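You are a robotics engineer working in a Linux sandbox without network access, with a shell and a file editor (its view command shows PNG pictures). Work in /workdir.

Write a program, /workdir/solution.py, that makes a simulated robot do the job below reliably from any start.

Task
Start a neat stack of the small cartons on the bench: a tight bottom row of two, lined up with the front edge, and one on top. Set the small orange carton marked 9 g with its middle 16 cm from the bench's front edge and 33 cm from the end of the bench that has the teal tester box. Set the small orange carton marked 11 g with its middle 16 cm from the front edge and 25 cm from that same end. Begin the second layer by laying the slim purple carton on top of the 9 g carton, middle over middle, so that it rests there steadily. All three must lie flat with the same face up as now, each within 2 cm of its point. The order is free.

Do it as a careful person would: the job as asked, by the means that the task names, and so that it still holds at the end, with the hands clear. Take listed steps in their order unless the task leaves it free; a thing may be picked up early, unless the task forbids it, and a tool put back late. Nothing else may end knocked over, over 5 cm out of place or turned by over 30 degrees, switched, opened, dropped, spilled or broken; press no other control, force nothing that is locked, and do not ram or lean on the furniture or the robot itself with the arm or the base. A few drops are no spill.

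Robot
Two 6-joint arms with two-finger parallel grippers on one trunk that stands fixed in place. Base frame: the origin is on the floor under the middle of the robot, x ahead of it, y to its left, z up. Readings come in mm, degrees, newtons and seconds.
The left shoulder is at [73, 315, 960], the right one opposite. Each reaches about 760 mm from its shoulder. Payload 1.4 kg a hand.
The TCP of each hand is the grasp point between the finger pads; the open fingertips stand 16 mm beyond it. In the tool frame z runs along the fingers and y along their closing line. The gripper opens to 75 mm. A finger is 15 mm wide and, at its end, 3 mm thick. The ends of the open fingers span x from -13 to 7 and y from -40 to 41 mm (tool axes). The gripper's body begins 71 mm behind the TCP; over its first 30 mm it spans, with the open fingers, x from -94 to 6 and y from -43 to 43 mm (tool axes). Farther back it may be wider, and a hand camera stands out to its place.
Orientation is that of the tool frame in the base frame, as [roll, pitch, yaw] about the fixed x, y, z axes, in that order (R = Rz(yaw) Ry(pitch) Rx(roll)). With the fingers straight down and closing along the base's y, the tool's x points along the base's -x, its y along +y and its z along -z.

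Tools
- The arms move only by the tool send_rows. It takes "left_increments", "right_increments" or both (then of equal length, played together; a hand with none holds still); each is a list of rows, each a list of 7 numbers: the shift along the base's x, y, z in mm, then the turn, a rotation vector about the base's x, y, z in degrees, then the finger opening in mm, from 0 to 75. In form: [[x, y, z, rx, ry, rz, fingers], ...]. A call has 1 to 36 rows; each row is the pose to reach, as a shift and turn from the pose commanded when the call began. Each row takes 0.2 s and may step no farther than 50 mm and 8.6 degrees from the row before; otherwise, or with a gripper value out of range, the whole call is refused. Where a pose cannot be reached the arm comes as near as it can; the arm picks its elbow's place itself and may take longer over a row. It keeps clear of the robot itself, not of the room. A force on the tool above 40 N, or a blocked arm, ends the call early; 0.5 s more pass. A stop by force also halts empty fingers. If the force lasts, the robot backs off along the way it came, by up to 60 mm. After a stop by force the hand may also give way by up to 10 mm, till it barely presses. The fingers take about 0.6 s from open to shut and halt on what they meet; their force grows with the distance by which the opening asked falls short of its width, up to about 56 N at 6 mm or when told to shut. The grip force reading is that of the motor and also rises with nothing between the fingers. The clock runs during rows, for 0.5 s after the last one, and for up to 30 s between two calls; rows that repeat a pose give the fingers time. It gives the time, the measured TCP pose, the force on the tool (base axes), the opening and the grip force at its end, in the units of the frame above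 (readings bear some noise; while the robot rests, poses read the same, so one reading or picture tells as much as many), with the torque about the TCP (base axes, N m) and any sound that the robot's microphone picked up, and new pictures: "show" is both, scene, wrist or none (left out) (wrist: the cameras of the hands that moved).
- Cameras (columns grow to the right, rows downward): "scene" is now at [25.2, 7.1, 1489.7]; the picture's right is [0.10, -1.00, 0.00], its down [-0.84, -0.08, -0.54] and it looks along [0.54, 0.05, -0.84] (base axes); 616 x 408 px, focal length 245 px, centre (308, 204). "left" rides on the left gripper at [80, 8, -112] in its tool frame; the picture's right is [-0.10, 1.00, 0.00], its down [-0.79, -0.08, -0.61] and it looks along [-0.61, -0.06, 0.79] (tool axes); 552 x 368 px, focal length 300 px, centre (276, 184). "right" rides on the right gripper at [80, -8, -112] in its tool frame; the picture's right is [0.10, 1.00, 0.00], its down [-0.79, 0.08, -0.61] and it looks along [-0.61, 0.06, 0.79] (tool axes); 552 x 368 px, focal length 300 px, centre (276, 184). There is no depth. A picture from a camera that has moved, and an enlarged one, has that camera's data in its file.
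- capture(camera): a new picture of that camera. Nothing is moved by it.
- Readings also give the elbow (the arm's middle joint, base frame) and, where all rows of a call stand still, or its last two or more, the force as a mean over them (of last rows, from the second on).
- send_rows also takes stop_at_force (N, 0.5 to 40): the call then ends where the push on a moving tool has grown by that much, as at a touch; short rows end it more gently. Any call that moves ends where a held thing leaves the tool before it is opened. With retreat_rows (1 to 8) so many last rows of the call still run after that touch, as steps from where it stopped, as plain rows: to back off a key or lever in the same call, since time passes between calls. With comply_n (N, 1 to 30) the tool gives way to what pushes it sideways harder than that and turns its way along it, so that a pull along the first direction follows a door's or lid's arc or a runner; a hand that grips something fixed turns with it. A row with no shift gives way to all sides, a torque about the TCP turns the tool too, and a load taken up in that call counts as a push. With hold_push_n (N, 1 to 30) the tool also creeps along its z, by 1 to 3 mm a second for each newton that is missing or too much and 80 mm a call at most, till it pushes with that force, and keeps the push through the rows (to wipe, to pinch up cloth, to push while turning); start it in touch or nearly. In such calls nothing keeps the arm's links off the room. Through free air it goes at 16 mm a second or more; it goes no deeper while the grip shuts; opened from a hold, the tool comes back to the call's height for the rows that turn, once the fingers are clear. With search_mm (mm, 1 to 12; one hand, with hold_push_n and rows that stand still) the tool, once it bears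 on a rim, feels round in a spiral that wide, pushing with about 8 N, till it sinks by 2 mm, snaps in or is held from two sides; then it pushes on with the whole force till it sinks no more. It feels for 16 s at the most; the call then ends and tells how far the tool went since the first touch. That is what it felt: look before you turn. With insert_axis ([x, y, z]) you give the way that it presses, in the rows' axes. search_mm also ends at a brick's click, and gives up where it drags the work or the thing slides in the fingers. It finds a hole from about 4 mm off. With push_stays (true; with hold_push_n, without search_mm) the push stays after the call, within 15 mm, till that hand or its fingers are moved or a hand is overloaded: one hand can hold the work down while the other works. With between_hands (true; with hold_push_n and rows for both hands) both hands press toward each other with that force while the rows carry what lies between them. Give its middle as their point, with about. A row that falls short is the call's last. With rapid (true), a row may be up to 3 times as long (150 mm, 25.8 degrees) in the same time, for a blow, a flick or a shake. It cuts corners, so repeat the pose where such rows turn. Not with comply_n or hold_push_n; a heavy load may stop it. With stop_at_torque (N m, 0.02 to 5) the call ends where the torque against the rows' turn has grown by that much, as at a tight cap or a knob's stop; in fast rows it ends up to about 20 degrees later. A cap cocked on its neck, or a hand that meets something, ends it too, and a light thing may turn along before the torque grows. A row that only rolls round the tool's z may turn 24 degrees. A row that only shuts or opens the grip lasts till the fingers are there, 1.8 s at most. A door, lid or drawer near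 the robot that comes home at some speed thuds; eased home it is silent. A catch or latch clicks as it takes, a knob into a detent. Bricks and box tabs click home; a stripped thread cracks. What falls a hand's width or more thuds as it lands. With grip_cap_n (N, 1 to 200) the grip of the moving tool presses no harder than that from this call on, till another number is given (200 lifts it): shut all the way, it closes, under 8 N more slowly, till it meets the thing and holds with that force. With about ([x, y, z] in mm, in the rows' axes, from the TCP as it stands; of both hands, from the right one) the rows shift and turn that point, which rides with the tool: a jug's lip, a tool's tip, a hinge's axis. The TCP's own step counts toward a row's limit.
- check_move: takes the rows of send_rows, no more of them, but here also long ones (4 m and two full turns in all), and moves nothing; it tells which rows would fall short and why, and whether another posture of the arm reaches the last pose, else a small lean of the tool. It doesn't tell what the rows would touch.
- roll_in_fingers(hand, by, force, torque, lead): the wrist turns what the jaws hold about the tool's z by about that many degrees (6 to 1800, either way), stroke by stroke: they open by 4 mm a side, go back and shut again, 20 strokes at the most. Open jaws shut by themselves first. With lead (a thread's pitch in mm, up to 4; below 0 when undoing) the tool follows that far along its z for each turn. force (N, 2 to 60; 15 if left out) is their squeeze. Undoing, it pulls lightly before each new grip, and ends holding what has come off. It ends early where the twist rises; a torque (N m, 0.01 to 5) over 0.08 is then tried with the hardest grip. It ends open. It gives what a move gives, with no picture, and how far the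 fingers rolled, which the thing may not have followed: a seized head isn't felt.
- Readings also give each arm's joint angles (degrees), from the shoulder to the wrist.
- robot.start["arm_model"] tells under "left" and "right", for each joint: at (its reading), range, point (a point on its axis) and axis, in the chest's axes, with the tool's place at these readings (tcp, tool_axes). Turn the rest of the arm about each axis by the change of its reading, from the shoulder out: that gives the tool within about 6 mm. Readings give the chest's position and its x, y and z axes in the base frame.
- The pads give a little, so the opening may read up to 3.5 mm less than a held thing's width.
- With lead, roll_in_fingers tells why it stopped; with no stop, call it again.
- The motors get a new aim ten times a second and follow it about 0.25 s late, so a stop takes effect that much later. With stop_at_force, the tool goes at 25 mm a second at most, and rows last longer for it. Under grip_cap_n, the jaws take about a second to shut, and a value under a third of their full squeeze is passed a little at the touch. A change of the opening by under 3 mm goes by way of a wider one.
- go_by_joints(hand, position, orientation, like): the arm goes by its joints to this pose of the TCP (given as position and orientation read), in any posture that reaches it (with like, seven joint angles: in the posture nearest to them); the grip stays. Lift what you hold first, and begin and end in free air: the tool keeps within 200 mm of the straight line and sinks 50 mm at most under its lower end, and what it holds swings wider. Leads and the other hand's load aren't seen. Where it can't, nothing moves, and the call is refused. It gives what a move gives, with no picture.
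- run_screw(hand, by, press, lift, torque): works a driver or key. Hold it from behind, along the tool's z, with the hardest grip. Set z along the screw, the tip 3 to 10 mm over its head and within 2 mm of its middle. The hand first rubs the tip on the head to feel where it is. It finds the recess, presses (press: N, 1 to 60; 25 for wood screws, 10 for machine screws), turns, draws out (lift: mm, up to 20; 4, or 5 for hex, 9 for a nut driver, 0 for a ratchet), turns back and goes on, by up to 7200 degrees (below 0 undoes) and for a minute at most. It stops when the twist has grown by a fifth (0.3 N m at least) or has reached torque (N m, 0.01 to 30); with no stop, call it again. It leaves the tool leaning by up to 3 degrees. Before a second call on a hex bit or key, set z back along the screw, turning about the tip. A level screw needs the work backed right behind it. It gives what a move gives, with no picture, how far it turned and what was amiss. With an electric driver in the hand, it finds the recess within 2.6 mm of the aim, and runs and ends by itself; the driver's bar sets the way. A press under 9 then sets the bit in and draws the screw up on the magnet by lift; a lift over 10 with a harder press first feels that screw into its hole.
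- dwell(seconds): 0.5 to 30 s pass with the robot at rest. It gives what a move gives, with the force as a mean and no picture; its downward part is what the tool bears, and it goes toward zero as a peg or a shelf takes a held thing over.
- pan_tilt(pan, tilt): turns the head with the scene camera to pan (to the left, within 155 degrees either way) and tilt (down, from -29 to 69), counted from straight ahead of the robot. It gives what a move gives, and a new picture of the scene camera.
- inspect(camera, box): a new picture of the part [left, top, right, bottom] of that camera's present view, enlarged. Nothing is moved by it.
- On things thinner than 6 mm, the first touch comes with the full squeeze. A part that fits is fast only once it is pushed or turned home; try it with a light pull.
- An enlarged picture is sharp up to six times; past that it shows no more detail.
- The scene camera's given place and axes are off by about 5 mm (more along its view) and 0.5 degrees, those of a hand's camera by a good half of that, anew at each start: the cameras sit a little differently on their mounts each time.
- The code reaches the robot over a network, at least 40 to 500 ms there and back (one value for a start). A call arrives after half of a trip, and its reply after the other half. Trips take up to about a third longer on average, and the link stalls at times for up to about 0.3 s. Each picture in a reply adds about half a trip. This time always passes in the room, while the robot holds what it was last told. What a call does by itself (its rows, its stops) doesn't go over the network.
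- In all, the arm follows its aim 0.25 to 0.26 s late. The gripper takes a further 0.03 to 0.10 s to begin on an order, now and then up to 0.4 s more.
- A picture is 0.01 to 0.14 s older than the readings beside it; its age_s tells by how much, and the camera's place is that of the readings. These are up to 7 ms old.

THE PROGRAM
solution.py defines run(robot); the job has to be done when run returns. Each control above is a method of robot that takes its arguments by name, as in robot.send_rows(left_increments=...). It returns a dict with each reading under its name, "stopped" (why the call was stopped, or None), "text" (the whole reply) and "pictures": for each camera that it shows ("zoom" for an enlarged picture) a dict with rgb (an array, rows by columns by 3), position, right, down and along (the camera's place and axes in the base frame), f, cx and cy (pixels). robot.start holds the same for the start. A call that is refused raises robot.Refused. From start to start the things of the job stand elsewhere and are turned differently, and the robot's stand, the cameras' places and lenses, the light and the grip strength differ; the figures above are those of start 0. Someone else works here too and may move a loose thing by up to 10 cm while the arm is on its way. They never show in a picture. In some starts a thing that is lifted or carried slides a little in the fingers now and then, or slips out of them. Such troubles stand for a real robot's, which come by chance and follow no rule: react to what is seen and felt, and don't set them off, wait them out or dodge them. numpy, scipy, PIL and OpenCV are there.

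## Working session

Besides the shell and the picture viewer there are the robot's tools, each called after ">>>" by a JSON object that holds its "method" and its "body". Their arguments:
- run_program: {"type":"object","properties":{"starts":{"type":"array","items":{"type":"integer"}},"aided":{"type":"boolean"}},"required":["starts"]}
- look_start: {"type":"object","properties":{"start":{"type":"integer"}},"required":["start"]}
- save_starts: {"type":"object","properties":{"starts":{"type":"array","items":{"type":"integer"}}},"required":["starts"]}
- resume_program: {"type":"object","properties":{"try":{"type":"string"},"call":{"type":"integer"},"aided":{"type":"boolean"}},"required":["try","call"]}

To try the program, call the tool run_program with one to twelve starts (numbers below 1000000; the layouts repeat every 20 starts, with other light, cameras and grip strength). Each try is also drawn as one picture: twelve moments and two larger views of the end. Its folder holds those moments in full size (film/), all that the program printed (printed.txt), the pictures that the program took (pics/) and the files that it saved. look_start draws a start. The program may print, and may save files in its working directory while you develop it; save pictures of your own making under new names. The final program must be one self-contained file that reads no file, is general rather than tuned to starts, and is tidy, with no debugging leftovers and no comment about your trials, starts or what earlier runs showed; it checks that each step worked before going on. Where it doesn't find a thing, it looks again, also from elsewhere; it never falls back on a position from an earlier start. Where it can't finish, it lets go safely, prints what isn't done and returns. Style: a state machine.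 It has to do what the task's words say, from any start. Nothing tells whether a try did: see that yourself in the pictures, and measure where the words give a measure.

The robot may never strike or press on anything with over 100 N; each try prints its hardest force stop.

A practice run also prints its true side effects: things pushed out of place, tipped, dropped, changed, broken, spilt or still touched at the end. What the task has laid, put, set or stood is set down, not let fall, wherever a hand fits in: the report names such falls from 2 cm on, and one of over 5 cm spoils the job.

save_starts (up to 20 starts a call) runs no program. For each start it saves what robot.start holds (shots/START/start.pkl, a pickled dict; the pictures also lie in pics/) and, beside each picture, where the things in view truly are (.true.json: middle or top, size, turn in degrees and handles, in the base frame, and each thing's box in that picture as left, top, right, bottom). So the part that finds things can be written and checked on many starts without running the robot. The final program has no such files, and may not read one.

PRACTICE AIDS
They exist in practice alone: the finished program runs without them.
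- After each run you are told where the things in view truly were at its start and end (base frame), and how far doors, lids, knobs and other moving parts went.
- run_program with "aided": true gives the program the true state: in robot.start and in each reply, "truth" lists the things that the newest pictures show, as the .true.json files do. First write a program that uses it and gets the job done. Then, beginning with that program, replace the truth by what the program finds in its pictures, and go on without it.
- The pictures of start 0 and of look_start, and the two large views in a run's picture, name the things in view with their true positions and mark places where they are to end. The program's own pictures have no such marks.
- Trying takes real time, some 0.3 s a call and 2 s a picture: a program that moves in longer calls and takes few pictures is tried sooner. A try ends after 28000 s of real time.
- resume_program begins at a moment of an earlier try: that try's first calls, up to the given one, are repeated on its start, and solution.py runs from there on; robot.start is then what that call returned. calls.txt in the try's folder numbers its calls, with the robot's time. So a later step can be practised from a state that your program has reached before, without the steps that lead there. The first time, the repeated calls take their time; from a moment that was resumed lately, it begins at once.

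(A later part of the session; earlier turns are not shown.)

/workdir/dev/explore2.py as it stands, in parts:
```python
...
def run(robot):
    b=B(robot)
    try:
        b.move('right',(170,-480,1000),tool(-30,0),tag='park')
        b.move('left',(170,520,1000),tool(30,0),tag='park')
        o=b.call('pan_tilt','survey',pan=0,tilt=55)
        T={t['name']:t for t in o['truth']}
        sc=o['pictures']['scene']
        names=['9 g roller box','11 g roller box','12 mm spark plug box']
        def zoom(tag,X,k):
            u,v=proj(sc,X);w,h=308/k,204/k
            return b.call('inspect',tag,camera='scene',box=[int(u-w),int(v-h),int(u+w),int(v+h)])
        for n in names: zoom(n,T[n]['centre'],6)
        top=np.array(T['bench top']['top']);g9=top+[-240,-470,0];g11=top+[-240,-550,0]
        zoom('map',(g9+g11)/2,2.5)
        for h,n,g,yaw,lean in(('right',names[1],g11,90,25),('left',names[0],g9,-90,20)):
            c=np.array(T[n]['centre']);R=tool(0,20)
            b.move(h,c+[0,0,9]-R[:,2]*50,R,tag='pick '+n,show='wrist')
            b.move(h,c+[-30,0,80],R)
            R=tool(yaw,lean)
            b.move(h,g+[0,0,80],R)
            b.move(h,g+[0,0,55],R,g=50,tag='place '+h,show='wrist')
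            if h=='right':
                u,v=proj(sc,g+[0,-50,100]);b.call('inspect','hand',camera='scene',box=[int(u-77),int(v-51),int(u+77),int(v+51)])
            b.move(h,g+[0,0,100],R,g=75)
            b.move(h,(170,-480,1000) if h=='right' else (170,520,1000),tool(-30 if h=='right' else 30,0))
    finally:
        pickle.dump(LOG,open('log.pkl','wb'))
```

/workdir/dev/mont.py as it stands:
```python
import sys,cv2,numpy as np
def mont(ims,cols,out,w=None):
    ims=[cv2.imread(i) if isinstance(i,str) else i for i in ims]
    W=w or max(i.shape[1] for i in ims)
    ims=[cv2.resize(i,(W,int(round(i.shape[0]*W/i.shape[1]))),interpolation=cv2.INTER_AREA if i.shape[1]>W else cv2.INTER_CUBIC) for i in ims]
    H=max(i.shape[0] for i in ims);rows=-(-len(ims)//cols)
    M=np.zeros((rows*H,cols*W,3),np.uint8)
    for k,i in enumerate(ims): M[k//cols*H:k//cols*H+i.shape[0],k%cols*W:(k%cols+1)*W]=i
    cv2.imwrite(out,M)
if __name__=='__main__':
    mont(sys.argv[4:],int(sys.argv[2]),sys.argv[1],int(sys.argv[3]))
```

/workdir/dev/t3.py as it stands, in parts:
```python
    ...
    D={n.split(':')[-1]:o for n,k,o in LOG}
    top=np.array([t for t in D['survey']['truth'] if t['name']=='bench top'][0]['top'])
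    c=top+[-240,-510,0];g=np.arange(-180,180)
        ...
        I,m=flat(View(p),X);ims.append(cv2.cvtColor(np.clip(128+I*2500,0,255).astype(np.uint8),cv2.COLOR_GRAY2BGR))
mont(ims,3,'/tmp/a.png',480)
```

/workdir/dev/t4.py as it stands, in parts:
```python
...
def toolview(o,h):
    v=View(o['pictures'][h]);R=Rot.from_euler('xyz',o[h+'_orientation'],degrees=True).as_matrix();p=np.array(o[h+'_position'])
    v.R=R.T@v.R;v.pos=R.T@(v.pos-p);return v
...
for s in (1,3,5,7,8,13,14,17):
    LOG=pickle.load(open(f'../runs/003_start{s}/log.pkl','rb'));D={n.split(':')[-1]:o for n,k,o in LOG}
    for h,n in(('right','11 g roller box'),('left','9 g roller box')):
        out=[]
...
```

```bash
cd /workdir/dev; cat > p1_head.py <<'EOF'
"""Stack three small cartons on the bench: two in a tight row, the purple one on top.

The head camera surveys the bench and the cartons. The arm's readings are some millimetres and
degrees off, so the hand cameras guide each grasp (by the carton's edges) and each set-down (by
the wood grain, matched against the head camera's picture). Lengths are in mm, angles in degrees.
"""
import itertools
from collections import Counter, namedtuple
from dataclasses import dataclass, replace

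import cv2
import numpy as np
from scipy.spatial.transform import Rotation

BENCH_Z = 800.0
NINE, ELEVEN, PURPLE = "9 g carton", "11 g carton", "purple carton"
SIZES = {"orange": np.array([70.0, 50.0, 22.0]), "purple": np.array([86.0, 23.0, 23.0])}
FROM_FRONT = 160.0
FROM_END = {NINE: 330.0, ELEVEN: 250.0}
UP = np.array([0.0, 0.0, 1.0])


# ---------------------------------------------------------------- geometry

def turn(vector):
    return Rotation.from_rotvec(vector, degrees=True).as_matrix()


def turn_vector(matrix):
    return Rotation.from_matrix(matrix).as_rotvec(degrees=True)


def wrap(angle, period=360.0):
    return (angle + period / 2) % period - period / 2


def unit(vector):
    return vector / np.linalg.norm(vector, axis=-1, keepdims=True)


class Pose:
    """A position p with axes R; a @ b chains two poses."""

    def __init__(self, p, R):
        self.p, self.R = np.array(p, float), np.array(R, float)

    @classmethod
    def level(cls, p, yaw):
        return cls(p, turn(UP * yaw))

    def __matmul__(self, other):
        return Pose(self.p + self.R @ other.p, self.R @ other.R)

    def inverse(self):
        return Pose(-self.p @ self.R, self.R.T)

    def place(self, points):
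        return np.asarray(points, float) @ self.R.T + self.p

    def local(self, points):
        return (np.asarray(points, float) - self.p) @ self.R

    def moved(self, shift, rotation=(0, 0, 0)):
        return Pose(self.p + shift, turn(rotation) @ self.R)

    def to(self, other):
        """The shift and the rotation vector that lead from this pose to the other."""
        return other.p - self.p, turn_vector(other.R @ self.R.T)

    def towards(self, other, share):
        shift, rotation = self.to(other)
        return self.moved(shift * share, rotation * share)

    @property
    def yaw(self):
        return np.degrees(np.arctan2(self.R[1, 0], self.R[0, 0]))

    @property
    def tilt(self):
        return np.degrees(np.arccos(np.clip(self.R[2, 2], -1, 1)))


@dataclass
class Carton:
    """A carton whose x runs along its length and whose z is the face nearest to up."""
    colour: str
    pose: Pose
    name: str = ""

    @property
    def size(self):
        return SIZES[self.colour]

    @property
    def lift(self):
        """How far its middle is above that of a carton lying on the bench."""
        return self.pose.p[2] - BENCH_Z - self.size[2] / 2

    def at(self, pose):
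        return replace(self, pose=pose)

    def points(self, counts=(2, 2, 2)):
        ticks = [np.linspace(-0.5, 0.5, n) for n in counts]
        return self.pose.place(np.array(list(itertools.product(*ticks))) * self.size)

    def distance(self, points):
        """Signed distance of points from the carton's surface."""
        beyond = np.abs(self.pose.local(points)) - self.size / 2
        return np.linalg.norm(np.maximum(beyond, 0), axis=-1) + np.minimum(beyond.max(-1), 0)

    def covers(self, point):
        """Whether the point is straight over or under the carton."""
        return bool(np.all(np.abs(self.pose.local([*point[:2], self.pose.p[2]])[:2]) < self.size[:2] / 2))


class Grid:
    """A level raster; its rows run along the x of its frame and its columns along y."""

    def __init__(self, frame, xs, ys, step):
        self.step = step
        self.xs, self.ys = np.arange(*xs, step), np.arange(*ys, step)
        self.frame = frame
        x, y = np.meshgrid(self.xs, self.ys, indexing="ij")
        self.points = frame.place(np.stack([x, y, np.zeros_like(x)], -1))

    @classmethod
    def around(cls, centre, z, radius, step):
        return cls(Pose.level([centre[0], centre[1], z], 0), (-radius, radius), (-radius, radius), step)

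    def pixels(self, points):
        local = self.frame.local(points)
        return np.stack([local[..., 1] - self.ys[0], local[..., 0] - self.xs[0]], -1) / self.step


def blur(image, sigma):
    return cv2.GaussianBlur(image.astype(np.float32), (0, 0), sigma)


def square(side):
    return np.ones((side, side), np.uint8)


def sample(image, pixels, border=0.0):
    pixels = pixels.astype(np.float32)
    return cv2.remap(image.astype(np.float32, copy=False), pixels[..., 0], pixels[..., 1],
                     cv2.INTER_LINEAR, borderValue=border)


def paint_hull(mask, pixels, value=1):
    corners = np.round(np.clip(pixels, -2000, 2000) * 16).astype(np.int32)
    cv2.fillConvexPoly(mask, cv2.convexHull(corners), value, shift=4)


def peak_offset(before, at, after):
    """Where a peak lies between its two neighbouring samples, from -0.5 to 0.5."""
    return np.clip(0.5 * (before - after) / np.minimum(before - 2 * at + after, -1e-9), -0.5, 0.5)


EOF
cat > p2_vision.py <<'EOF'
# ---------------------------------------------------------------- pictures

class View:
    """A picture with its camera. red, blue and light are logarithms, zero on the bench's wood."""

    def __init__(self, picture):
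        axes = np.array([picture["right"], picture["down"], picture["along"]], float).T
        self.pose = Pose(picture["position"], Rotation.from_matrix(axes).as_matrix())
        self.f = picture["f"]
        self.centre = np.array([picture["cx"], picture["cy"]]) - 0.5
        log = np.log(np.asarray(picture["rgb"], np.float32) + 8)
        red, blue, light = log[..., 0] - log[..., 1], log[..., 2] - log[..., 1], log[..., 1]
        wood = (red > 0.04) & (red < 0.3) & (blue > -0.45) & (blue < -0.12) & (light > 4.4)
        if wood.mean() < 0.01:
            wood[:] = True
        self.red, self.blue, self.light = (a - np.median(a[wood]) for a in (red, blue, light))
        self.hidden = np.zeros(light.shape, np.uint8)

    def project(self, points):
        local = self.pose.local(points)
        return self.centre + self.f * local[..., :2] / np.maximum(local[..., 2:], 1.0)

    def on_plane(self, points, z):
        """Where the rays through these points meet the level z."""
        rays = points - self.pose.p
        return self.pose.p + rays * (z - self.pose.p[2]) / np.minimum(rays[..., 2:], -1e-3)

    def top_view(self, image, grid, border=0.0):
        return sample(image, self.project(grid.points), border)

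    def mask(self, colour):
        if colour == "purple":
            return (self.red > 0.13) & (self.blue > 0.2)
        if colour == "orange":
            return (self.red > 0.15) & (self.blue < 0.03)
        return (np.abs(self.red) < 0.09) & (np.abs(self.blue) < 0.13) & (self.light > -0.9)


# ---------------------------------------------------------------- the bench

def find_edge(view, image, start, heading, span, along, swings, least):
    """Walk from start in the given heading to the first straight edge where the image drops.

    Returns a level pose on the edge whose x points across it, away from start, or None.
    """
    def drops(swing):
        grid = Grid(Pose.level(start, heading + swing), (0, span), along, 2.0)
        profile = np.median(view.top_view(image, grid), axis=1)
        return grid, np.r_[0, 0, profile[:-4] - profile[4:], 0, 0]

    def first(drop):
        strong = np.flatnonzero(drop[:-8] > least)
        return strong[0] + int(np.argmax(drop[strong[0]:strong[0] + 4])) if len(strong) else None

    grid, drop = max(map(drops, swings), key=lambda found: found[1].max())
    row = first(drop)
    if row is None:
        return None
    edge = Pose(grid.frame.place([grid.xs[row], 0, 0]), grid.frame.R)
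    for reach in (7.0, 5.0):
        grid = Grid(edge, (-reach - 2, reach + 2.1), along, 0.5)
        strip = cv2.blur(view.top_view(image, grid), (21, 1))[:, ::20]
        drop = strip[:-8] - strip[8:]
        across, lengthwise = grid.xs[4 + drop.argmax(0)], grid.ys[::20]
        weights = clear = (drop.max(0) > least / 2).astype(float)
        if clear.mean() < 0.4:
            return None
        for _ in range(6):
            slope, offset = np.polyfit(lengthwise, across, 1, w=weights)
            weights = clear / (1 + (across - slope * lengthwise - offset) ** 2)
        edge = edge @ Pose.level([offset, 0, 0], -np.degrees(np.arctan(slope)))
    return edge


class Bench:
    """The bench's front edge and its end at the tester box, as the head camera sees them."""

    def __init__(self, front, end):
        self.front, self.end = front, end
        self.row_yaw = front.yaw + 90

    @classmethod
    def find(cls, view):
        front = find_edge(view, view.light, [520, 100, BENCH_Z], 180, 420, (-260, 260),
                          np.arange(-15, 15.1, 1.0), 0.2)
        if front is None:
            return None
        woodiness = -np.minimum(np.hypot(view.red, view.blue), 0.25)
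        for side in (90, -90):
            end = find_edge(view, woodiness, front.place([-200, 0, 0]), front.yaw + side, 900,
                            (-170, 170), np.arange(-3, 3.1, 1.0), 0.06)
            if end is not None and cls(front, end).has_tester(view):
                return cls(front, end)
        return None

    def has_tester(self, view):
        grid = Grid(Pose(self.point(0, 0), self.front.R), (-800, 0), (-350, 350), 4.0)
        teal = (view.red < -0.25) & (view.blue > 0.1) & (view.blue < 0.45)
        area = (view.top_view(teal, grid) * (self.margin(grid.points) > 0)).sum() * grid.step ** 2
        return area > 500

    def point(self, from_front, from_end):
        normals = np.array([self.front.R[:2, 0], self.end.R[:2, 0]])
        offsets = [normals[0] @ self.front.p[:2] - from_front, normals[1] @ self.end.p[:2] - from_end]
        return np.r_[np.linalg.solve(normals, offsets), BENCH_Z]

    def measure(self, points):
        """Distances from the front edge and from the end."""
        return -self.front.local(points)[..., 0], -self.end.local(points)[..., 0]

    def margin(self, points):
        return np.minimum(*self.measure(points))


class Clutter:
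    """The other things on the bench, as footprints with a cautious height."""

    def __init__(self, view, bench, cartons):
        self.grid = Grid(Pose.level([0, 0, BENCH_Z], 0), (150, 1000), (-600, 800), 3.0)
        known = np.zeros_like(view.hidden)
        for carton in cartons:
            paint_hull(known, view.project(carton.points()))
        strange = (view.light < -1.0) | (np.hypot(view.red, view.blue) > 0.33)
        strange &= cv2.dilate(known, square(7)) == 0
        things = (view.top_view(strange, self.grid) > 0.5) & (bench.margin(self.grid.points) > 8)
        things = cv2.morphologyEx(things.astype(np.uint8), cv2.MORPH_OPEN, square(2))
        yellow = view.top_view((view.blue < -0.6) & (view.red < 0.05), self.grid) > 0.5
        cloth = cv2.dilate(yellow.astype(np.uint8), square(19))
        self.layers = [(height, cv2.distanceTransform(1 - mask, cv2.DIST_L2, 5) * self.grid.step)
                       for height, mask in ((14.0, things & cloth), (60.0, things & (1 - cloth)))]

    def distance(self, points):
        pixels = self.grid.pixels(points).reshape(1, -1, 2)
        nearest = np.full(points.shape[:-1], np.inf)
        for height, field in self.layers:
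            beside = sample(field, pixels, 500.0).reshape(nearest.shape)
            nearest = np.minimum(nearest, np.hypot(beside, np.maximum(points[..., 2] - BENCH_Z - height, 0)))
        return nearest


# ---------------------------------------------------------------- cartons in pictures

def match_outline(view, mask, carton, radius, swings):
    """Slide and turn the carton's outline over a mask; gives the score (1 at best) and the carton."""
    top = carton.pose.p[2] + carton.size[2] / 2
    grid = Grid.around(carton.pose.p, top, radius + 70, 2.0)
    seen = view.top_view(mask, grid)
    allowed = np.linalg.norm(grid.points - grid.frame.p, axis=-1) <= radius
    best = (-np.inf, carton)
    for swing in swings:
        turned = carton.at(carton.pose.moved(0, UP * swing))
        outline = np.clip((view.on_plane(turned.points(), top) - grid.frame.p)[:, 1::-1] / grid.step, -60, 60)
        half = int(np.abs(outline).max()) + 4
        inside = np.zeros((2 * half + 1, 2 * half + 1), np.uint8)
        paint_hull(inside, outline + half)
        rim = cv2.dilate(inside, square(5)) - inside
        kernel = (inside / inside.sum() - 0.5 * rim / rim.sum()).astype(np.float32)
        scores = np.where(allowed, cv2.filter2D(seen, -1, kernel, borderType=cv2.BORDER_CONSTANT), -1)
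        spot = np.unravel_index(scores.argmax(), scores.shape)
        if scores[spot] > best[0]:
            best = (scores[spot], turned.at(turned.pose.moved(grid.points[spot] - grid.frame.p)))
    return best


def edge_samples(view, carton):
    """Points on the carton's visible edges (its own frame), their outward normals in the picture,
    and whether each lies between two visible faces."""
    half, eye = carton.size / 2, carton.pose.local(view.pose.p)
    points, normals, creases = [], [], []
    for i, j, k in ((2, 0, 1), (2, 1, 0), (0, 1, 2)):
        for si, sj in itertools.product((1, -1), repeat=2):
            sees_i, sees_j = si * eye[i] > half[i], sj * eye[j] > half[j]
            crease = sees_i and sees_j
            if not (sees_i or sees_j) or (crease and (i, si) != (2, 1)):
                continue
            line = np.zeros((int(half[k]), 3))
            line[:, i], line[:, j] = si * half[i], sj * half[j]
            line[:, k] = np.linspace(-0.85, 0.85, len(line)) * half[k]
            inner = np.zeros(3)
            inner[i] = si * half[i] * crease
            first, last, inner = view.project(carton.pose.place([line[0], line[-1], inner]))
            normal = unit((last - first)[::-1] * [1, -1] + 1e-9)
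            points.append(line)
            normals.append(np.tile(normal * np.sign(normal @ (first - inner)), (len(line), 1)))
            creases.append(np.full(len(line), crease))
    return np.concatenate(points), np.concatenate(normals), np.concatenate(creases)


def fit_edges(view, carton, prior, spread, reaches=(6, 4, 2.5, 1.5, 1.5)):
    """Fit the carton's pose to its edges, held near the prior pose by spread (3 shifts, 3 turns).

    Returns the share of the unhidden outline that was found, and the fitted carton.
    """
    paint = view.blue / 0.3 if carton.colour == "purple" else np.maximum(view.red / 0.27, view.blue / 0.2)
    paint, light = np.clip(blur(paint, 0.5), 0, 1), blur(view.light, 0.5)
    stiffness = 1 / np.array(spread, float) ** 2
    pose, share = carton.pose, 0.0
    for reach in reaches:
        points, normals, crease = edge_samples(view, carton.at(pose))
        scale = view.f / np.linalg.norm(view.pose.p - pose.p)
        window = max(2.5, reach * scale)
        offsets = np.arange(-round(window) - 1, round(window) + 1.1, 0.5)
        pixels = view.project(pose.place(points))
        lines = pixels[:, None] + offsets[:, None] * normals[:, None]
        profile = np.where(crease[:, None], sample(light, lines) * 2, sample(paint, lines))
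        drop, offsets = profile[:, :-4] - profile[:, 4:], offsets[2:-2]
        column = np.argmax(drop * (1 - 0.4 * (offsets / window) ** 2), axis=1)
        inner = np.clip(column, 1, len(offsets) - 2)
        before, at, after = (drop[np.arange(len(drop)), inner + n] for n in (-1, 0, 1))
        found = pixels + (offsets[inner] + 0.5 * peak_offset(before, at, after))[:, None] * normals
        open_view = sample(view.hidden, found[None], 1.0)[0] < 0.01
        usable = open_view & (column == inner) & (at > np.where(crease, 0.15, 0.3))
        for softness in (window / 3, window / 4, window / 8, window / 8):
            world = pose.place(points)
            pixels = view.project(world)
            misses = ((found - pixels) * normals).sum(1)
            nudges = [*np.eye(3), *(np.radians(np.cross(axis, world - pose.p)) for axis in np.eye(3))]
            slopes = np.stack([((view.project(world + 0.1 * nudge) - pixels) * normals).sum(1) / 0.1
                               for nudge in nudges], 1)
            weights = usable * np.where(crease, 0.4, 1.0) / (1 + (misses / max(0.5, softness)) ** 2)
            step = np.linalg.solve(slopes.T @ (slopes * weights[:, None]) + np.diag(stiffness),
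                                   slopes.T @ (weights * misses) - stiffness * np.r_[prior.to(pose)])
            pose = pose.moved(step[:3], step[3:])
        outline = open_view & ~crease
        share = (usable & outline & (np.abs(misses) < max(1.2, 0.8 * scale))).sum() / max(outline.sum(), 30)
    return share, carton.at(pose)


def label_extent(view, carton):
    """Length and width of the white print in the middle of the carton's upper face."""
    half = carton.size / 2 - 3.5
    face = Pose(carton.pose.place(UP * carton.size[2] / 2), carton.pose.R)
    grid = Grid(face, (-half[0], half[0]), (-half[1], half[1]), 0.25)
    red = view.top_view(view.red, grid)
    white = cv2.morphologyEx((red < 0.45 * np.median(red)).astype(np.uint8), cv2.MORPH_OPEN, square(2))
    rows, columns = np.nonzero(white)
    if len(rows) < 200:
        return 0.0, 0.0
    return tuple(float(np.ptp(np.percentile(a, (0.5, 99.5)))) * grid.step for a in (rows, columns))


# ---------------------------------------------------------------- the hand's true place

class GrainMap:
    """The wood grain round a point as the head camera sees it, to locate a hand camera against."""

    def __init__(self, view, centre):
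        self.grid = Grid.around(centre, BENCH_Z, 200, 1.0)
        self.fine, self.valid = self.grain(view, 1.0)
        self.coarse, _ = self.grain(view, 1.8)

    def grain(self, view, sigma):
        """The view's bare wood from above, with its shading taken out, and where it is seen."""
        wood = cv2.morphologyEx(view.mask("wood").astype(np.uint8), cv2.MORPH_CLOSE, square(3))
        wood = cv2.erode(wood & (1 - view.hidden), square(7))
        rays = unit(self.grid.points - view.pose.p)
        valid = (view.top_view(wood, self.grid) > 0.99) & (rays[..., 2] < -0.33)
        light = view.top_view(blur(view.light, 0.7), self.grid)

        def mean(image, width):
            return blur(image * valid, width) / (blur(valid, width) + 1e-4)

        detail = mean(light, sigma) - mean(light, 3.5 * sigma)
        return (valid * detail / np.sqrt(mean(detail ** 2, 7) + 0.003 ** 2)).astype(np.float32), valid

    @staticmethod
    def flow(points, camera, pivot):
        """How points on the bench shift for each of three shifts and three turns of the camera."""
        nudges = [np.broadcast_to(axis, points.shape) for axis in np.eye(3)]
        nudges += [np.radians(np.cross(axis, points - pivot)) for axis in np.eye(3)]
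        rays = points - camera
        return np.stack([(n - rays * n[:, 2:] / rays[:, 2:])[:, :2] for n in nudges], -1)

    def first_guess(self, view, pivot, stiffness):
        """The camera's correction on which most patches of grain agree, or None."""
        half, reach = 15, 36
        image, valid = self.grain(view, 1.0)
        padded = np.pad(self.fine, reach)
        points, scores = [], []
        for i, j in itertools.product(range(half, len(image) - half, 16), repeat=2):
            window = np.s_[i - half:i + half + 1, j - half:j + half + 1]
            if valid[window].mean() < 0.7:
                continue
            area = padded[i - half:i + half + 2 * reach + 1, j - half:j + half + 2 * reach + 1]
            patches = (cv2.warpAffine(image[window], cv2.getRotationMatrix2D((half, half), swing, 1),
                                      (2 * half + 1, 2 * half + 1)) for swing in (-4, 0, 4))
            scores.append(np.max([cv2.matchTemplate(area, p, cv2.TM_CCORR) for p in patches], 0) / valid[window].size)
            points.append(self.grid.points[i, j])
        if len(points) < 8:
            return None
        scores = np.array(scores)
        flow = self.flow(np.array(points), view.pose.p, pivot)
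        peaks = np.stack(np.unravel_index(scores.reshape(len(scores), -1).argmax(1), scores.shape[1:]), 1) - reach
        picks = np.random.default_rng(0).integers(len(points), size=(3000, 3))
        slopes, shifts = flow[picks].reshape(-1, 6, 6), peaks[picks].reshape(-1, 6, 1)
        flipped = slopes.transpose(0, 2, 1)
        guesses = np.linalg.solve(flipped @ slopes + np.diag(stiffness), flipped @ shifts)[..., 0]
        cells = np.clip(np.round(np.einsum("pij,gj->gpi", flow, guesses)).astype(int) + reach, 0, 2 * reach)
        return guesses[scores[np.arange(len(points)), cells[..., 0], cells[..., 1]].sum(1).argmax()]

    def locate(self, view, tool):
        """Correct the view's camera, which rides on the tool; gives the match (1 at best) and the tool."""
        stiffness = 1 / np.array([10, 10, 8, 3, 3, 3], float) ** 2
        mount = tool.inverse() @ view.pose
        step = self.first_guess(view, tool.p, stiffness)
        if step is None:
            return 0.0, tool
        for sigma, reference in [(1.8, self.coarse)] * 4 + [(1.0, self.fine)] * 4:
            tool = tool.moved(step[:3], step[3:])
            view.pose = tool @ mount
            image, valid = self.grain(view, sigma)
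            both = cv2.erode((valid & self.valid).astype(np.uint8), square(3)) > 0
            if both.sum() < 4000:
                return 0.0, tool
            gradient = np.stack(np.gradient((reference + image) / 2), -1)[both]
            slopes = np.einsum("pi,pij->pj", gradient, self.flow(self.grid.points[both], view.pose.p, tool.p))
            weighted = slopes / (0.15 + blur((image - reference) ** 2, 5)[both, None])
            step = np.linalg.solve(weighted.T @ slopes + np.diag(stiffness), weighted.T @ (image - reference)[both])
        return float(np.corrcoef(image[both], reference[both])[0, 1]), tool


EOF
cat > p3_hand.py <<'EOF'
# ---------------------------------------------------------------- the hand's shape

# Cross-sections of a finger, from its tip back: z, least x and thickness (tool frame).
FINGER = np.array([[16, 0, 3], [-5, -20, 7], [-20, -35, 11], [-60, -75, 36]], float)


def finger_points(opening, side, levels):
    z = np.asarray(levels, float)
    least_x, thickness = (np.interp(-z, -FINGER[:, 0], FINGER[:, n]) for n in (1, 2))
    return np.concatenate([np.stack([7 + across * (least_x - 7), side * (opening / 2 + out * thickness), z], 1)
                           for across in (0, 0.5, 1) for out in (0, 1)])


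def hide_gripper(view, tool, opening):
    """Mark the fingers and the gripper's body as hidden in a hand camera's view."""
    for side in (1, -1):
        for levels in zip(FINGER[:-1, 0], FINGER[1:, 0]):
            paint_hull(view.hidden, view.project(tool.place(finger_points(opening, side, levels))))
    body = list(itertools.product((-90, 7), (-75, 75), (-62, -100)))
    paint_hull(view.hidden, view.project(tool.place(body)))
    near = cv2.dilate(view.hidden, square(17)) > 0
    dark = cv2.dilate(((view.light < -0.45) & (view.red < 0.12)).astype(np.uint8), square(5)) > 0
    view.hidden = ((near & dark) | (cv2.erode(view.hidden, square(11)) > 0)).astype(np.uint8)


EOF
cat > lib.py <<'EOF'
import os,pickle,glob
_d=os.path.dirname(os.path.abspath(__file__))
exec(''.join(open(f).read() for f in sorted(glob.glob(_d+'/p[0-9]_*.py'))))
np.set_printoptions(precision=1,suppress=True,linewidth=220)
def rd(o,h): return Pose(o[h+'_position'],Rotation.from_euler('xyz',o[h+'_orientation'],degrees=True).as_matrix())
EOF
cat > t5.py <<'EOF'
from lib import *
from mont import mont
import time
ims=[]
for s in (1,3,5,7,8,13,14,17):
    LOG=pickle.load(open(f'../runs/003_start{s}/log.pkl','rb'));D={n.split(':')[-1]:o for n,k,o in LOG}
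    T={t['name']:t for t in D['survey']['truth']};top=np.array(T['bench top']['top'])
    v=View(D['survey']['pictures']['scene']);t0=time.time();b=Bench.find(v)
    if b is None: print(s,'NO BENCH');continue
    g9=top+[-240,-470,0]
    print(s,'goal err',(b.point(160,330)-g9)[:2],'yaws %.2f %.2f'%(wrap(b.front.yaw-180),wrap(b.end.yaw+90)),'t %.2f'%(time.time()-t0))
    for n in ['9 g roller box','11 g roller box','12 mm spark plug box']:
        col='purple' if 'plug' in n else 'orange';z=View(D[n]['pictures']['zoom']);c=np.array(T[n]['centre'],float);c[2]=800+SIZES[col][2]/2
        sc,k=match_outline(z,z.mask(col),Carton(col,Pose.level(c,0)),30,range(-90,90,6))
        q,k=fit_edges(z,k,k.pose,(30,30,.01,.01,.01,20));q2,k2=fit_edges(z,k,k.pose,(30,30,30,20,20,20),(2.5,1.5,1.5))
        rel=np.array(b.measure(k.pose.p))-(c-(top-[400,800,0]))[:2]
        line=f'   {n[:4]} s{sc:.2f} q{q:.2f} abs{(k.pose.p-c)[:2]} rel{rel} yaw{k.pose.yaw:.1f} free dz{k2.lift:.1f} tilt{k2.pose.tilt:.1f} lab{np.array(label_extent(z,k))}'
        if col=='orange':
            h='left' if n[0]=='9' else 'right'
            o=D['pick '+n];w=View(o['pictures'][h]);tool=rd(o,h);hide_gripper(w,tool,75)
            tr=[t for t in o['truth'] if t['name']==n]
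            if tr and np.linalg.norm(np.array(tr[0]['centre'])-c)<2:
                sc,kk=match_outline(w,w.mask(col),k,30,range(-12,13,4));q,kk=fit_edges(w,kk,kk.pose,(30,30,10,4,4,20))
                tt=k.pose@kk.pose.inverse()@tool;line+=f' | box q{q:.2f} {np.r_[tool.to(tt)]}'
                m,tt=GrainMap(z,c).locate(w,tool);line+=f' grain {m:.2f} {np.r_[tool.to(tt)]}'
            o=D['place '+h];w=View(o['pictures'][h]);tool=rd(o,h);hide_gripper(w,tool,50);t0=time.time()
            m,tt=GrainMap(View(D['map']['pictures']['zoom']),g9+[0,-40,0]).locate(w,tool);line+=f' | place {m:.2f} {np.r_[tool.to(tt)]}'
            im=o['pictures'][h]['rgb'][...,::-1].copy();im[w.hidden>0,1]=200;ims.append(im)
        print(line)
print(time.time()-t0)
mont(ims[:6],3,'/tmp/a.png',400)
EOF
python3 t5.py
```

```text
1 goal err [-3.3  2.1] yaws -0.16 -0.71 t 0.25
   9 g  s0.84 q0.69 abs[-1.6  6. ] rel[1.4 3.6] yaw-0.3 free dz-12.7 tilt1.4 lab[19.8 13.3] | place 0.85 [ 4.6  0.8  3.2  0.2 -1.8 -2.1]
   11 g s0.84 q0.94 abs[-2.1  3.3] rel[1.8 1.1] yaw-0.1 free dz4.7 tilt2.8 lab[24.8 11.8] | box q0.86 [ 1.6 -1.4 -1.2 -1.3  4.3  4.6] grain 0.78 [ 2.8 -2.  -4.8 -0.9  2.8  4.6] | place 0.82 [ 3.   3.5 -5.  -0.3  0.8  4. ]
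   12 m s0.71 q0.78 abs[-0.5  3.1] rel[3.3 2.6] yaw-0.3 free dz2.5 tilt1.2 lab[27.  6.]
3 goal err [0.4 7.2] yaws -0.09 -0.60 t 0.21
   9 g  s0.82 q0.87 abs[1.4 7.1] rel[ 0.6 -0.3] yaw0.0 free dz-15.2 tilt1.8 lab[19.8 13.5] | box q0.92 [ 0.9  8.3  3.6 -0.5  0.2  0.5] grain 0.83 [ 2.2  7.3  0.9 -0.3 -0.9  0.5] | place 0.83 [ 0.8  7.6 -2.9  0.6 -0.5  0.7]
   11 g s0.80 q0.79 abs[0.6 5.7] rel[ 0.5 -1.7] yaw-0.1 free dz-1.0 tilt3.1 lab[24.9 11.8] | box q0.88 [-2.5  7.3  3.7  0.3 -1.  -0.9] grain 0.79 [ 0.2  6.3 -1.3  1.  -2.3 -0.6] | place 0.86 [ 0.6  7.  -1.9  0.5 -2.  -0.8]
   12 m s0.69 q0.66 abs[0.9 5.4] rel[ 0.7 -0.7] yaw-0.3 free dz4.3 tilt2.8 lab[27.2  6.2]
5 goal err [5.2 4.5] yaws 0.56 -0.25 t 0.51
   9 g  s0.83 q0.65 abs[3.1 3. ] rel[-0.4 -1.6] yaw1.1 free dz-15.7 tilt0.9 lab[19.2 13.2] | box q0.92 [-2.   7.5  4.7  0.5  2.1 -0.2] grain 0.81 [ 0.8  6.3 -0.9  0.7  0.6 -0.5] | place 0.84 [ 7.4 11.1 -1.7  1.1 -0.1 -0.4]
   11 g s0.83 q0.77 abs[6.6 4.2] rel[-0.5 -0.3] yaw0.4 free dz-3.0 tilt2.3 lab[24.5 11.8] | place 0.85 [ 7.6  7.8  0.9 -0.5 -1.5  1.7]
   12 m s0.74 q0.80 abs[4.6 4.6] rel[-1.5  0.5] yaw0.4 free dz-11.1 tilt4.2 lab[26.5  6. ]
7 goal err [-9.5 -3.7] yaws -0.21 -0.79 t 0.26
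   9 g  s0.81 q0.69 abs[-8.2 -2.4] rel[0.3 0.7] yaw0.2 free dz-17.6 tilt1.4 lab[19.8 13.5] | box q0.92 [-14.3   1.8   0.9   1.1   3.9   0.6] grain 0.74 [-12.    0.6  -4.1   1.4   2.6   0.3] | place 0.84 [-8.  12.2 -3.7  3.6  1.2  0.3]
   11 g s0.84 q0.75 abs[-9.2 -2.9] rel[0.8 0.1] yaw-0.2 free dz-6.4 tilt1.0 lab[24.8 12. ] | box q0.86 [-12.4  -0.6   2.4   1.9   0.3  -1.4] grain 0.80 [-10.7  -1.6  -1.    2.3  -0.5  -1.1] | place 0.86 [-11.3   1.5  -0.9   1.7  -0.6  -0.9]
   12 m s0.77 q0.75 abs[-9.2 -3.5] rel[0.4 1.5] yaw-0.8 free dz-10.4 tilt1.3 lab[27.   6.2]
8 goal err [ -2.  178.2] yaws -0.22 2.54 t 0.27
   9 g  s0.82 q0.74 abs[-3.   4.2] rel[  -0.6 -174. ] yaw0.4 free dz-18.6 tilt2.0 lab[19.5 13.2] | box q0.92 [-1.5 16.5  2.4  1.2  5.7 -2.9] grain 0.80 [ 0.7 14.2 -1.8  2.5  4.2 -2.9] | place 0.84 [ 2.6 11.3 -1.6  2.2  3.1 -2.8]
   11 g s0.85 q0.73 abs[-3.6  4.5] rel[  -0.2 -171.6] yaw-0.1 free dz-13.9 tilt0.9 lab[24.5 11.5] | place 0.80 [ -8.3   7.5 -11.4  -0.   -1.    1.2]
   12 m s0.73 q0.67 abs[-4.3  4.2] rel[  -1.  -180.1] yaw-0.1 free dz-8.7 tilt1.2 lab[26.8  5.6]
13 goal err [-5.6  3.5] yaws 0.34 -0.29 t 0.24
   9 g  s0.80 q0.41 abs[-7.7 -2.7] rel[-1.5 -6.2] yaw2.1 free dz-28.3 tilt1.4 lab[19.2 13.6] | box q0.92 [-8.1 -0.5  1.9 -1.9  1.9  6.4] grain 0.82 [-4.5 -1.3 -4.5 -1.6  0.6  4.8] | place 0.87 [-10.7   0.6  -5.5   1.2   2.    5. ]
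   11 g s0.78 q0.69 abs[-5.   1.9] rel[-1.  -1.6] yaw0.2 free dz-11.0 tilt2.8 lab[24.2 11.8] | box q0.80 [-11.9   3.9   4.9   1.5   1.4   2.2] grain 0.76 [-9.2  3.6 -0.5  1.5  0.5  2.3] | place 0.82 [-8.7 -4.3 -2.1  0.8  0.2  2. ]
   12 m s0.63 q0.59 abs[-5.3  1.5] rel[-0.9 -1.8] yaw0.3 free dz-5.4 tilt3.8 lab[26.8  6. ]
14 goal err [-3.4 -6.9] yaws -0.14 -0.61 t 0.28
   9 g  s0.82 q0.80 abs[-3.3 -7.9] rel[-0.3 -1.3] yaw0.4 free dz-22.0 tilt2.2 lab[19.8 13.5] | box q0.92 [-1.5 -2.3 -3.2  0.4  4.7  1.7] grain 0.79 [ 1.3 -3.6 -7.8  0.9  3.3  1.5] | place 0.77 [-6.4  1.  -9.   2.6  3.5  1.7]
   11 g s0.85 q0.72 abs[-4.2 -7.5] rel[-0.4 -0.6] yaw-0.3 free dz0.3 tilt3.3 lab[24.8 11.8] | box q0.89 [-8.5 -0.9  7.2 -0.6 -3.1  5. ] grain 0.84 [-5.8 -1.4  4.4 -0.5 -3.5  5. ] | place 0.81 [-2.   1.1  2.4  1.1 -6.1  4.6]
   12 m s0.74 q0.89 abs[-4.3 -8.4] rel[-0.8 -0.2] yaw-0.6 free dz-9.5 tilt0.4 lab[27.   6.2]
17 goal err [ 0.8 -0.1] yaws -0.38 -0.73 t 0.24
   9 g  s0.86 q0.61 abs[ 1.5 -1. ] rel[ 0.3 -1.2] yaw-0.0 free dz-17.7 tilt2.0 lab[19.2 13.2] | box q0.92 [-2.   0.   7.8  0.   0.1  1.5] grain 0.84 [ 0.4 -1.8  2.7  0.6 -1.5  1.6] | place 0.86 [-0.8 -0.1  2.1  1.2 -1.5  1.4]
   11 g s0.82 q0.82 abs[ 0.7 -1.1] rel[ 1.7 -1.5] yaw-0.4 free dz-4.4 tilt2.0 lab[24.5 11.5] | box q0.73 [-10.8   1.   -3.1   0.1   1.1  -3.8] grain 0.69 [-1.7 -1.5 -4.3  1.1  5.4 -2.9] | place 0.81 [ -0.3 -14.1  -3.4  -2.8   5.8  -2.6]
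   12 m s0.66 q0.72 abs[ 1.1 -1.3] rel[ 1.8 -1.1] yaw-0.4 free dz0.3 tilt2.3 lab[26.7  5.8]
1.360447883605957
```

```bash
cd /workdir/dev; cat > t6.py <<'EOF'
from lib import *
from mont import mont
ims=[]
for s,n in ((13,'9 g roller box'),(8,'11 g roller box'),(5,'12 mm spark plug box'),(17,'11 g roller box')):
    LOG=pickle.load(open(f'../runs/003_start{s}/log.pkl','rb'));D={n.split(':')[-1]:o for n,k,o in LOG}
    T={t['name']:t for t in D['survey']['truth']}
    col='purple' if 'plug' in n else 'orange';z=View(D[n]['pictures']['zoom']);c=np.array(T[n]['centre'],float);c[2]=800+SIZES[col][2]/2
    sc,k=match_outline(z,z.mask(col),Carton(col,Pose.level(c,0)),30,range(-90,90,6))
    q,k=fit_edges(z,k,k.pose,(30,30,.01,.01,.01,20))
    u=z.project(k.pose.p).astype(int);S=3
    paint = z.blue / 0.3 if col == "purple" else np.maximum(z.red / 0.27, z.blue / 0.2)
    for src in (D[n]['pictures']['zoom']['rgb'][...,::-1],cv2.cvtColor((np.clip(paint,0,1)*255).astype(np.uint8),cv2.COLOR_GRAY2BGR)):
        im=cv2.resize(src[u[1]-80:u[1]+80,u[0]-80:u[0]+80],None,fx=S,fy=S,interpolation=cv2.INTER_CUBIC)
        P,N,C=edge_samples(z,k)
        for p in z.project(k.pose.place(P))[::3]:cv2.circle(im,tuple(np.round((p-u+80+.5)*S-.5).astype(int)),1,(0,255,0),-1)
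        ims.append(im)
mont(ims[::2]+ims[1::2],4,'/tmp/a.png',400)
EOF
python3 t6.py
```

```text
(no output)
```

View /tmp/a.png

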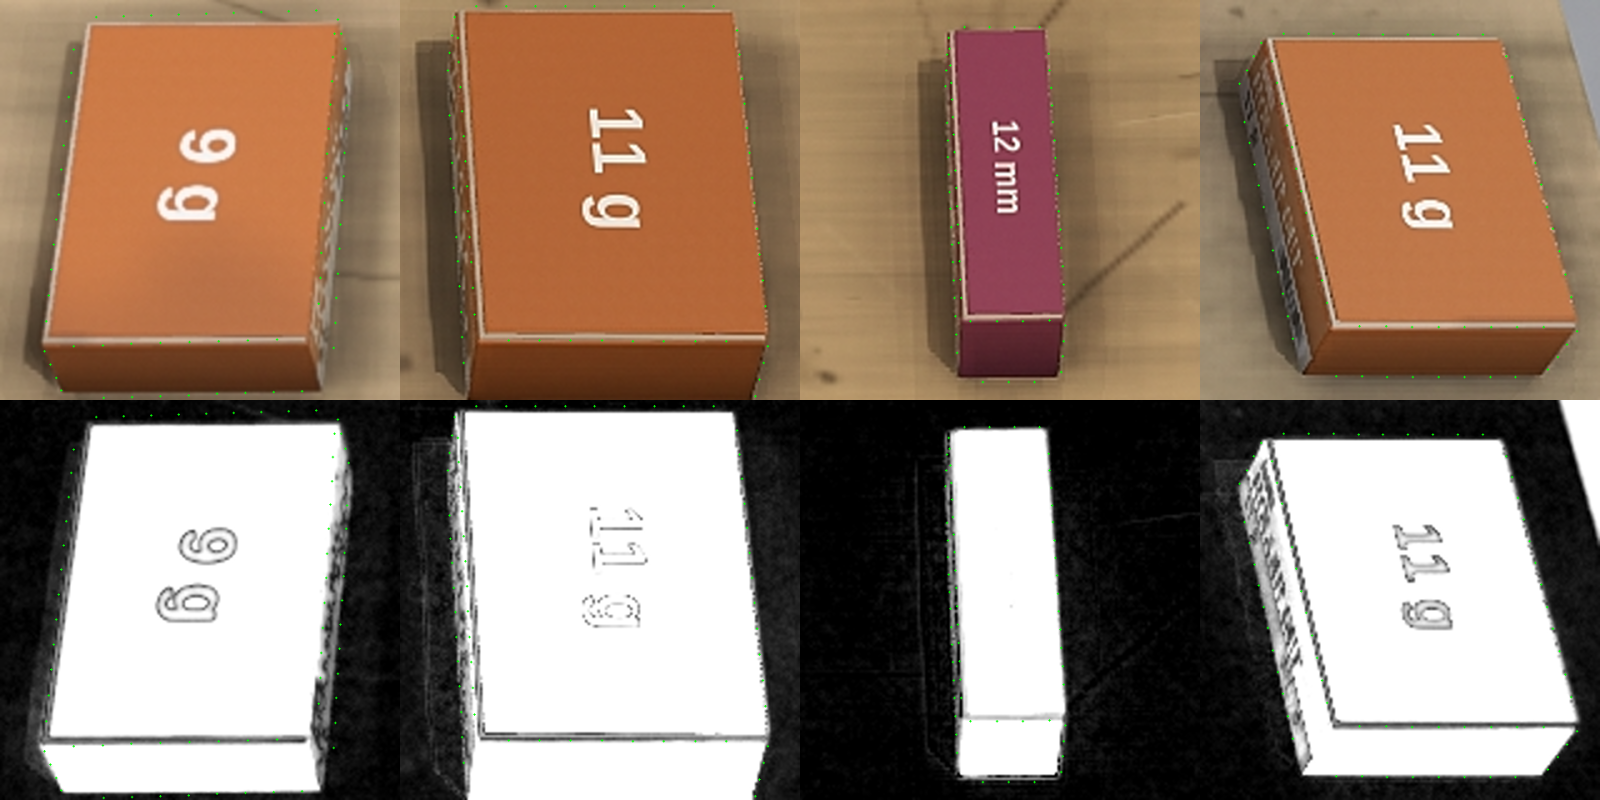

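```bash
cd /workdir/dev; python3 - <<'EOF'
s=open('p2_vision.py').read()
s=s.replace("""    paint, light = np.clip(blur(paint, 0.5), 0, 1), blur(view.light, 0.5)
""","""    paint = blur(cv2.morphologyEx(np.clip(blur(paint, 0.4), 0, 1), cv2.MORPH_CLOSE, square(3)), 0.5)
    light = blur(view.light, 0.5)
""")
s=s.replace("def find_edge(view, image, start, heading, span, along, swings, least):","def find_edge(view, image, start, heading, span, along, swings, least, percentile):")
s=s.replace("profile = np.median(view.top_view(image, grid), axis=1)","profile = np.percentile(view.top_view(image, grid), percentile, axis=1)")
s=s.replace("np.arange(-15, 15.1, 1.0), 0.2)","np.arange(-15, 15.1, 1.0), 0.2, 60)").replace("np.arange(-3, 3.1, 1.0), 0.06)","np.arange(-3, 3.1, 1.0), 0.06, 90)")
s=s.replace("""        outline = open_view & ~crease
""","""        outline = open_view & ~crease
        DBG.update(locals())
""")
open('p2_vision.py','w').write(s)
EOF
sed -i 's/^exec/DBG={}\nexec/' lib.py
cat > t7.py <<'EOF'
from lib import *
acc={}
for s in (1,3,5,7,8,13,14,17):
    LOG=pickle.load(open(f'../runs/003_start{s}/log.pkl','rb'));D={n.split(':')[-1]:o for n,k,o in LOG}
    T={t['name']:t for t in D['survey']['truth']};top=np.array(T['bench top']['top'])
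    b=Bench.find(View(D['survey']['pictures']['scene']));print((b.point(160,330)-top-[-240,-470,0])[:2],end=' ')
    for n in ['9 g roller box','11 g roller box','12 mm spark plug box']:
        col='purple' if 'plug' in n else 'orange';z=View(D[n]['pictures']['zoom']);c=np.array(T[n]['centre'],float);c[2]=800+SIZES[col][2]/2
        sc,k=match_outline(z,z.mask(col),Carton(col,Pose.level(c,0)),30,range(-90,90,6))
        def note(tag,v,k):
            P=DBG['points'];h=k.size/2;code=np.round(np.where(np.abs(np.abs(P)-h)<1e-6,np.sign(P),0)).astype(int)
            for cd in np.unique(code,axis=0):
                m=(code==cd).all(1)&DBG['usable']
                if m.sum()>4:acc.setdefault((tag,col,tuple(cd.tolist()),bool(DBG['crease'][m][0])),[]).append(np.median(DBG['misses'][m])/DBG['scale'])
        q,k=fit_edges(z,k,k.pose,(30,30,.01,.01,.01,20));note('scene',z,k)
        if col=='orange':
            h='left' if n[0]=='9' else 'right'
            o=D['pick '+n];w=View(o['pictures'][h]);tool=rd(o,h);hide_gripper(w,tool,75)
            tr=[t for t in o['truth'] if t['name']==n]
            if tr and np.linalg.norm(np.array(tr[0]['centre'])-c)<2:
                m,tt=GrainMap(z,c).locate(w,tool);q,kk=fit_edges(w,k,k.pose,(30,30,.01,.01,.01,20));note('wrist',w,kk)
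print()
for k in sorted(acc):print(k,len(acc[k]),'%.2f +- %.2f'%(np.mean(acc[k]),np.std(acc[k])))
EOF
python3 t7.py
```

```text
[-3.3  2.1] [0.4 7.1] [5.2 4.3] [-9.5 -3.6] [-2.7  4.1] [-5.7  3.5] [-3.4 -6.7] [ 0.8 -0.1] 
('scene', 'orange', (-1, -1, 0), False) 8 -0.38 +- 0.17
('scene', 'orange', (-1, 0, -1), False) 16 -0.48 +- 0.29
('scene', 'orange', (-1, 0, 1), True) 16 0.20 +- 0.20
('scene', 'orange', (-1, 1, 0), False) 8 0.07 +- 0.38
('scene', 'orange', (0, -1, -1), False) 8 -0.31 +- 0.19
('scene', 'orange', (0, -1, 1), False) 8 0.02 +- 0.16
('scene', 'orange', (0, -1, 1), True) 8 -0.07 +- 0.33
('scene', 'orange', (0, 1, -1), False) 8 -0.01 +- 0.16
('scene', 'orange', (0, 1, 1), False) 8 -0.77 +- 0.33
('scene', 'orange', (0, 1, 1), True) 8 -0.10 +- 0.17
('scene', 'orange', (1, -1, 0), False) 8 -0.09 +- 0.14
('scene', 'orange', (1, 0, 1), False) 15 -0.77 +- 0.37
('scene', 'orange', (1, 1, 0), False) 8 -0.21 +- 0.39
('scene', 'purple', (-1, -1, 0), False) 8 -0.50 +- 0.11
('scene', 'purple', (-1, 0, -1), False) 8 -0.62 +- 0.41
('scene', 'purple', (-1, 0, 1), True) 8 0.24 +- 0.34
('scene', 'purple', (-1, 1, 0), False) 1 0.19 +- 0.00
('scene', 'purple', (0, -1, 1), False) 8 0.03 +- 0.06
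('scene', 'purple', (0, 1, -1), False) 7 0.11 +- 0.14
('scene', 'purple', (0, 1, 1), False) 1 -0.23 +- 0.00
('scene', 'purple', (0, 1, 1), True) 7 -0.06 +- 0.11
('scene', 'purple', (1, 0, 1), False) 7 -0.39 +- 0.24
('scene', 'purple', (1, 1, 0), False) 6 -0.67 +- 0.15
('wrist', 'orange', (-1, -1, 0), False) 12 -0.25 +- 0.08
('wrist', 'orange', (-1, 0, -1), False) 13 -0.27 +- 0.22
('wrist', 'orange', (-1, 0, 1), True) 13 0.77 +- 0.33
('wrist', 'orange', (-1, 1, 0), False) 13 0.05 +- 0.29
('wrist', 'orange', (0, -1, -1), False) 1 -0.30 +- 0.00
('wrist', 'orange', (0, -1, 1), False) 12 -0.03 +- 0.06
('wrist', 'orange', (0, -1, 1), True) 1 0.21 +- 0.00
('wrist', 'orange', (0, 1, 1), False) 12 -0.61 +- 0.39
('wrist', 'orange', (1, 0, 1), False) 12 -0.73 +- 0.27
```

```bash
cd /workdir/dev; python3 - <<'EOF'
s=open('p2_vision.py').read()
s=s.replace("half, eye = carton.size / 2, carton.pose.local(view.pose.p)","half, eye = carton.size / 2 - ROUNDING, carton.pose.local(view.pose.p)")
s=s.replace("# ---------------------------------------------------------------- cartons in pictures\n","# ---------------------------------------------------------------- cartons in pictures\n\nROUNDING = np.array([0.4, 0.3, 0.3])  # a carton's visible edges lie this far inside its nominal ones\n\n")
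open('p2_vision.py','w').write(s)
EOF
cat > t8.py <<'EOF'
from lib import *
from mont import mont
ims=[]
for s in (3,17,5):
    LOG=pickle.load(open(f'../runs/003_start{s}/log.pkl','rb'));D={n.split(':')[-1]:o for n,k,o in LOG}
    T={t['name']:t for t in D['survey']['truth']};top=np.array(T['bench top']['top'])
    o=D['place right'];w=View(o['pictures']['right']);tool=rd(o,'right');hide_gripper(w,tool,50)
    m,tt=GrainMap(View(D['map']['pictures']['zoom']),top+[-240,-510,0]).locate(w,tool)
    z=View(D['hand']['pictures']['zoom']);S=2;im=cv2.resize(D['hand']['pictures']['zoom']['rgb'][...,::-1],None,fx=S,fy=S,interpolation=cv2.INTER_CUBIC)
    im=(255*(im/255.)**.6).astype(np.uint8)
    def dot(P,c):
        for p in z.project(P):cv2.circle(im,tuple(np.round((p+.5)*S).astype(int)),2,c,-1)
    for sd in(1,-1):dot(tt.place(finger_points(50,sd,np.linspace(16,-60,12))),(0,255,0))
    dot(tt.place(list(itertools.product((-94,6),(-43,43),(-71,-101)))),(255,0,0))
    dot(w.pose.place(list(itertools.product((-13,13),(-13,13),(0,-26)))),(0,0,255));dot(w.pose.p[None],(0,255,255))
    ims.append(im[60:660,150:1050])
mont(ims[:2],2,'/tmp/a.png',800)
EOF
python3 t8.py
```

```text
(no output)
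```

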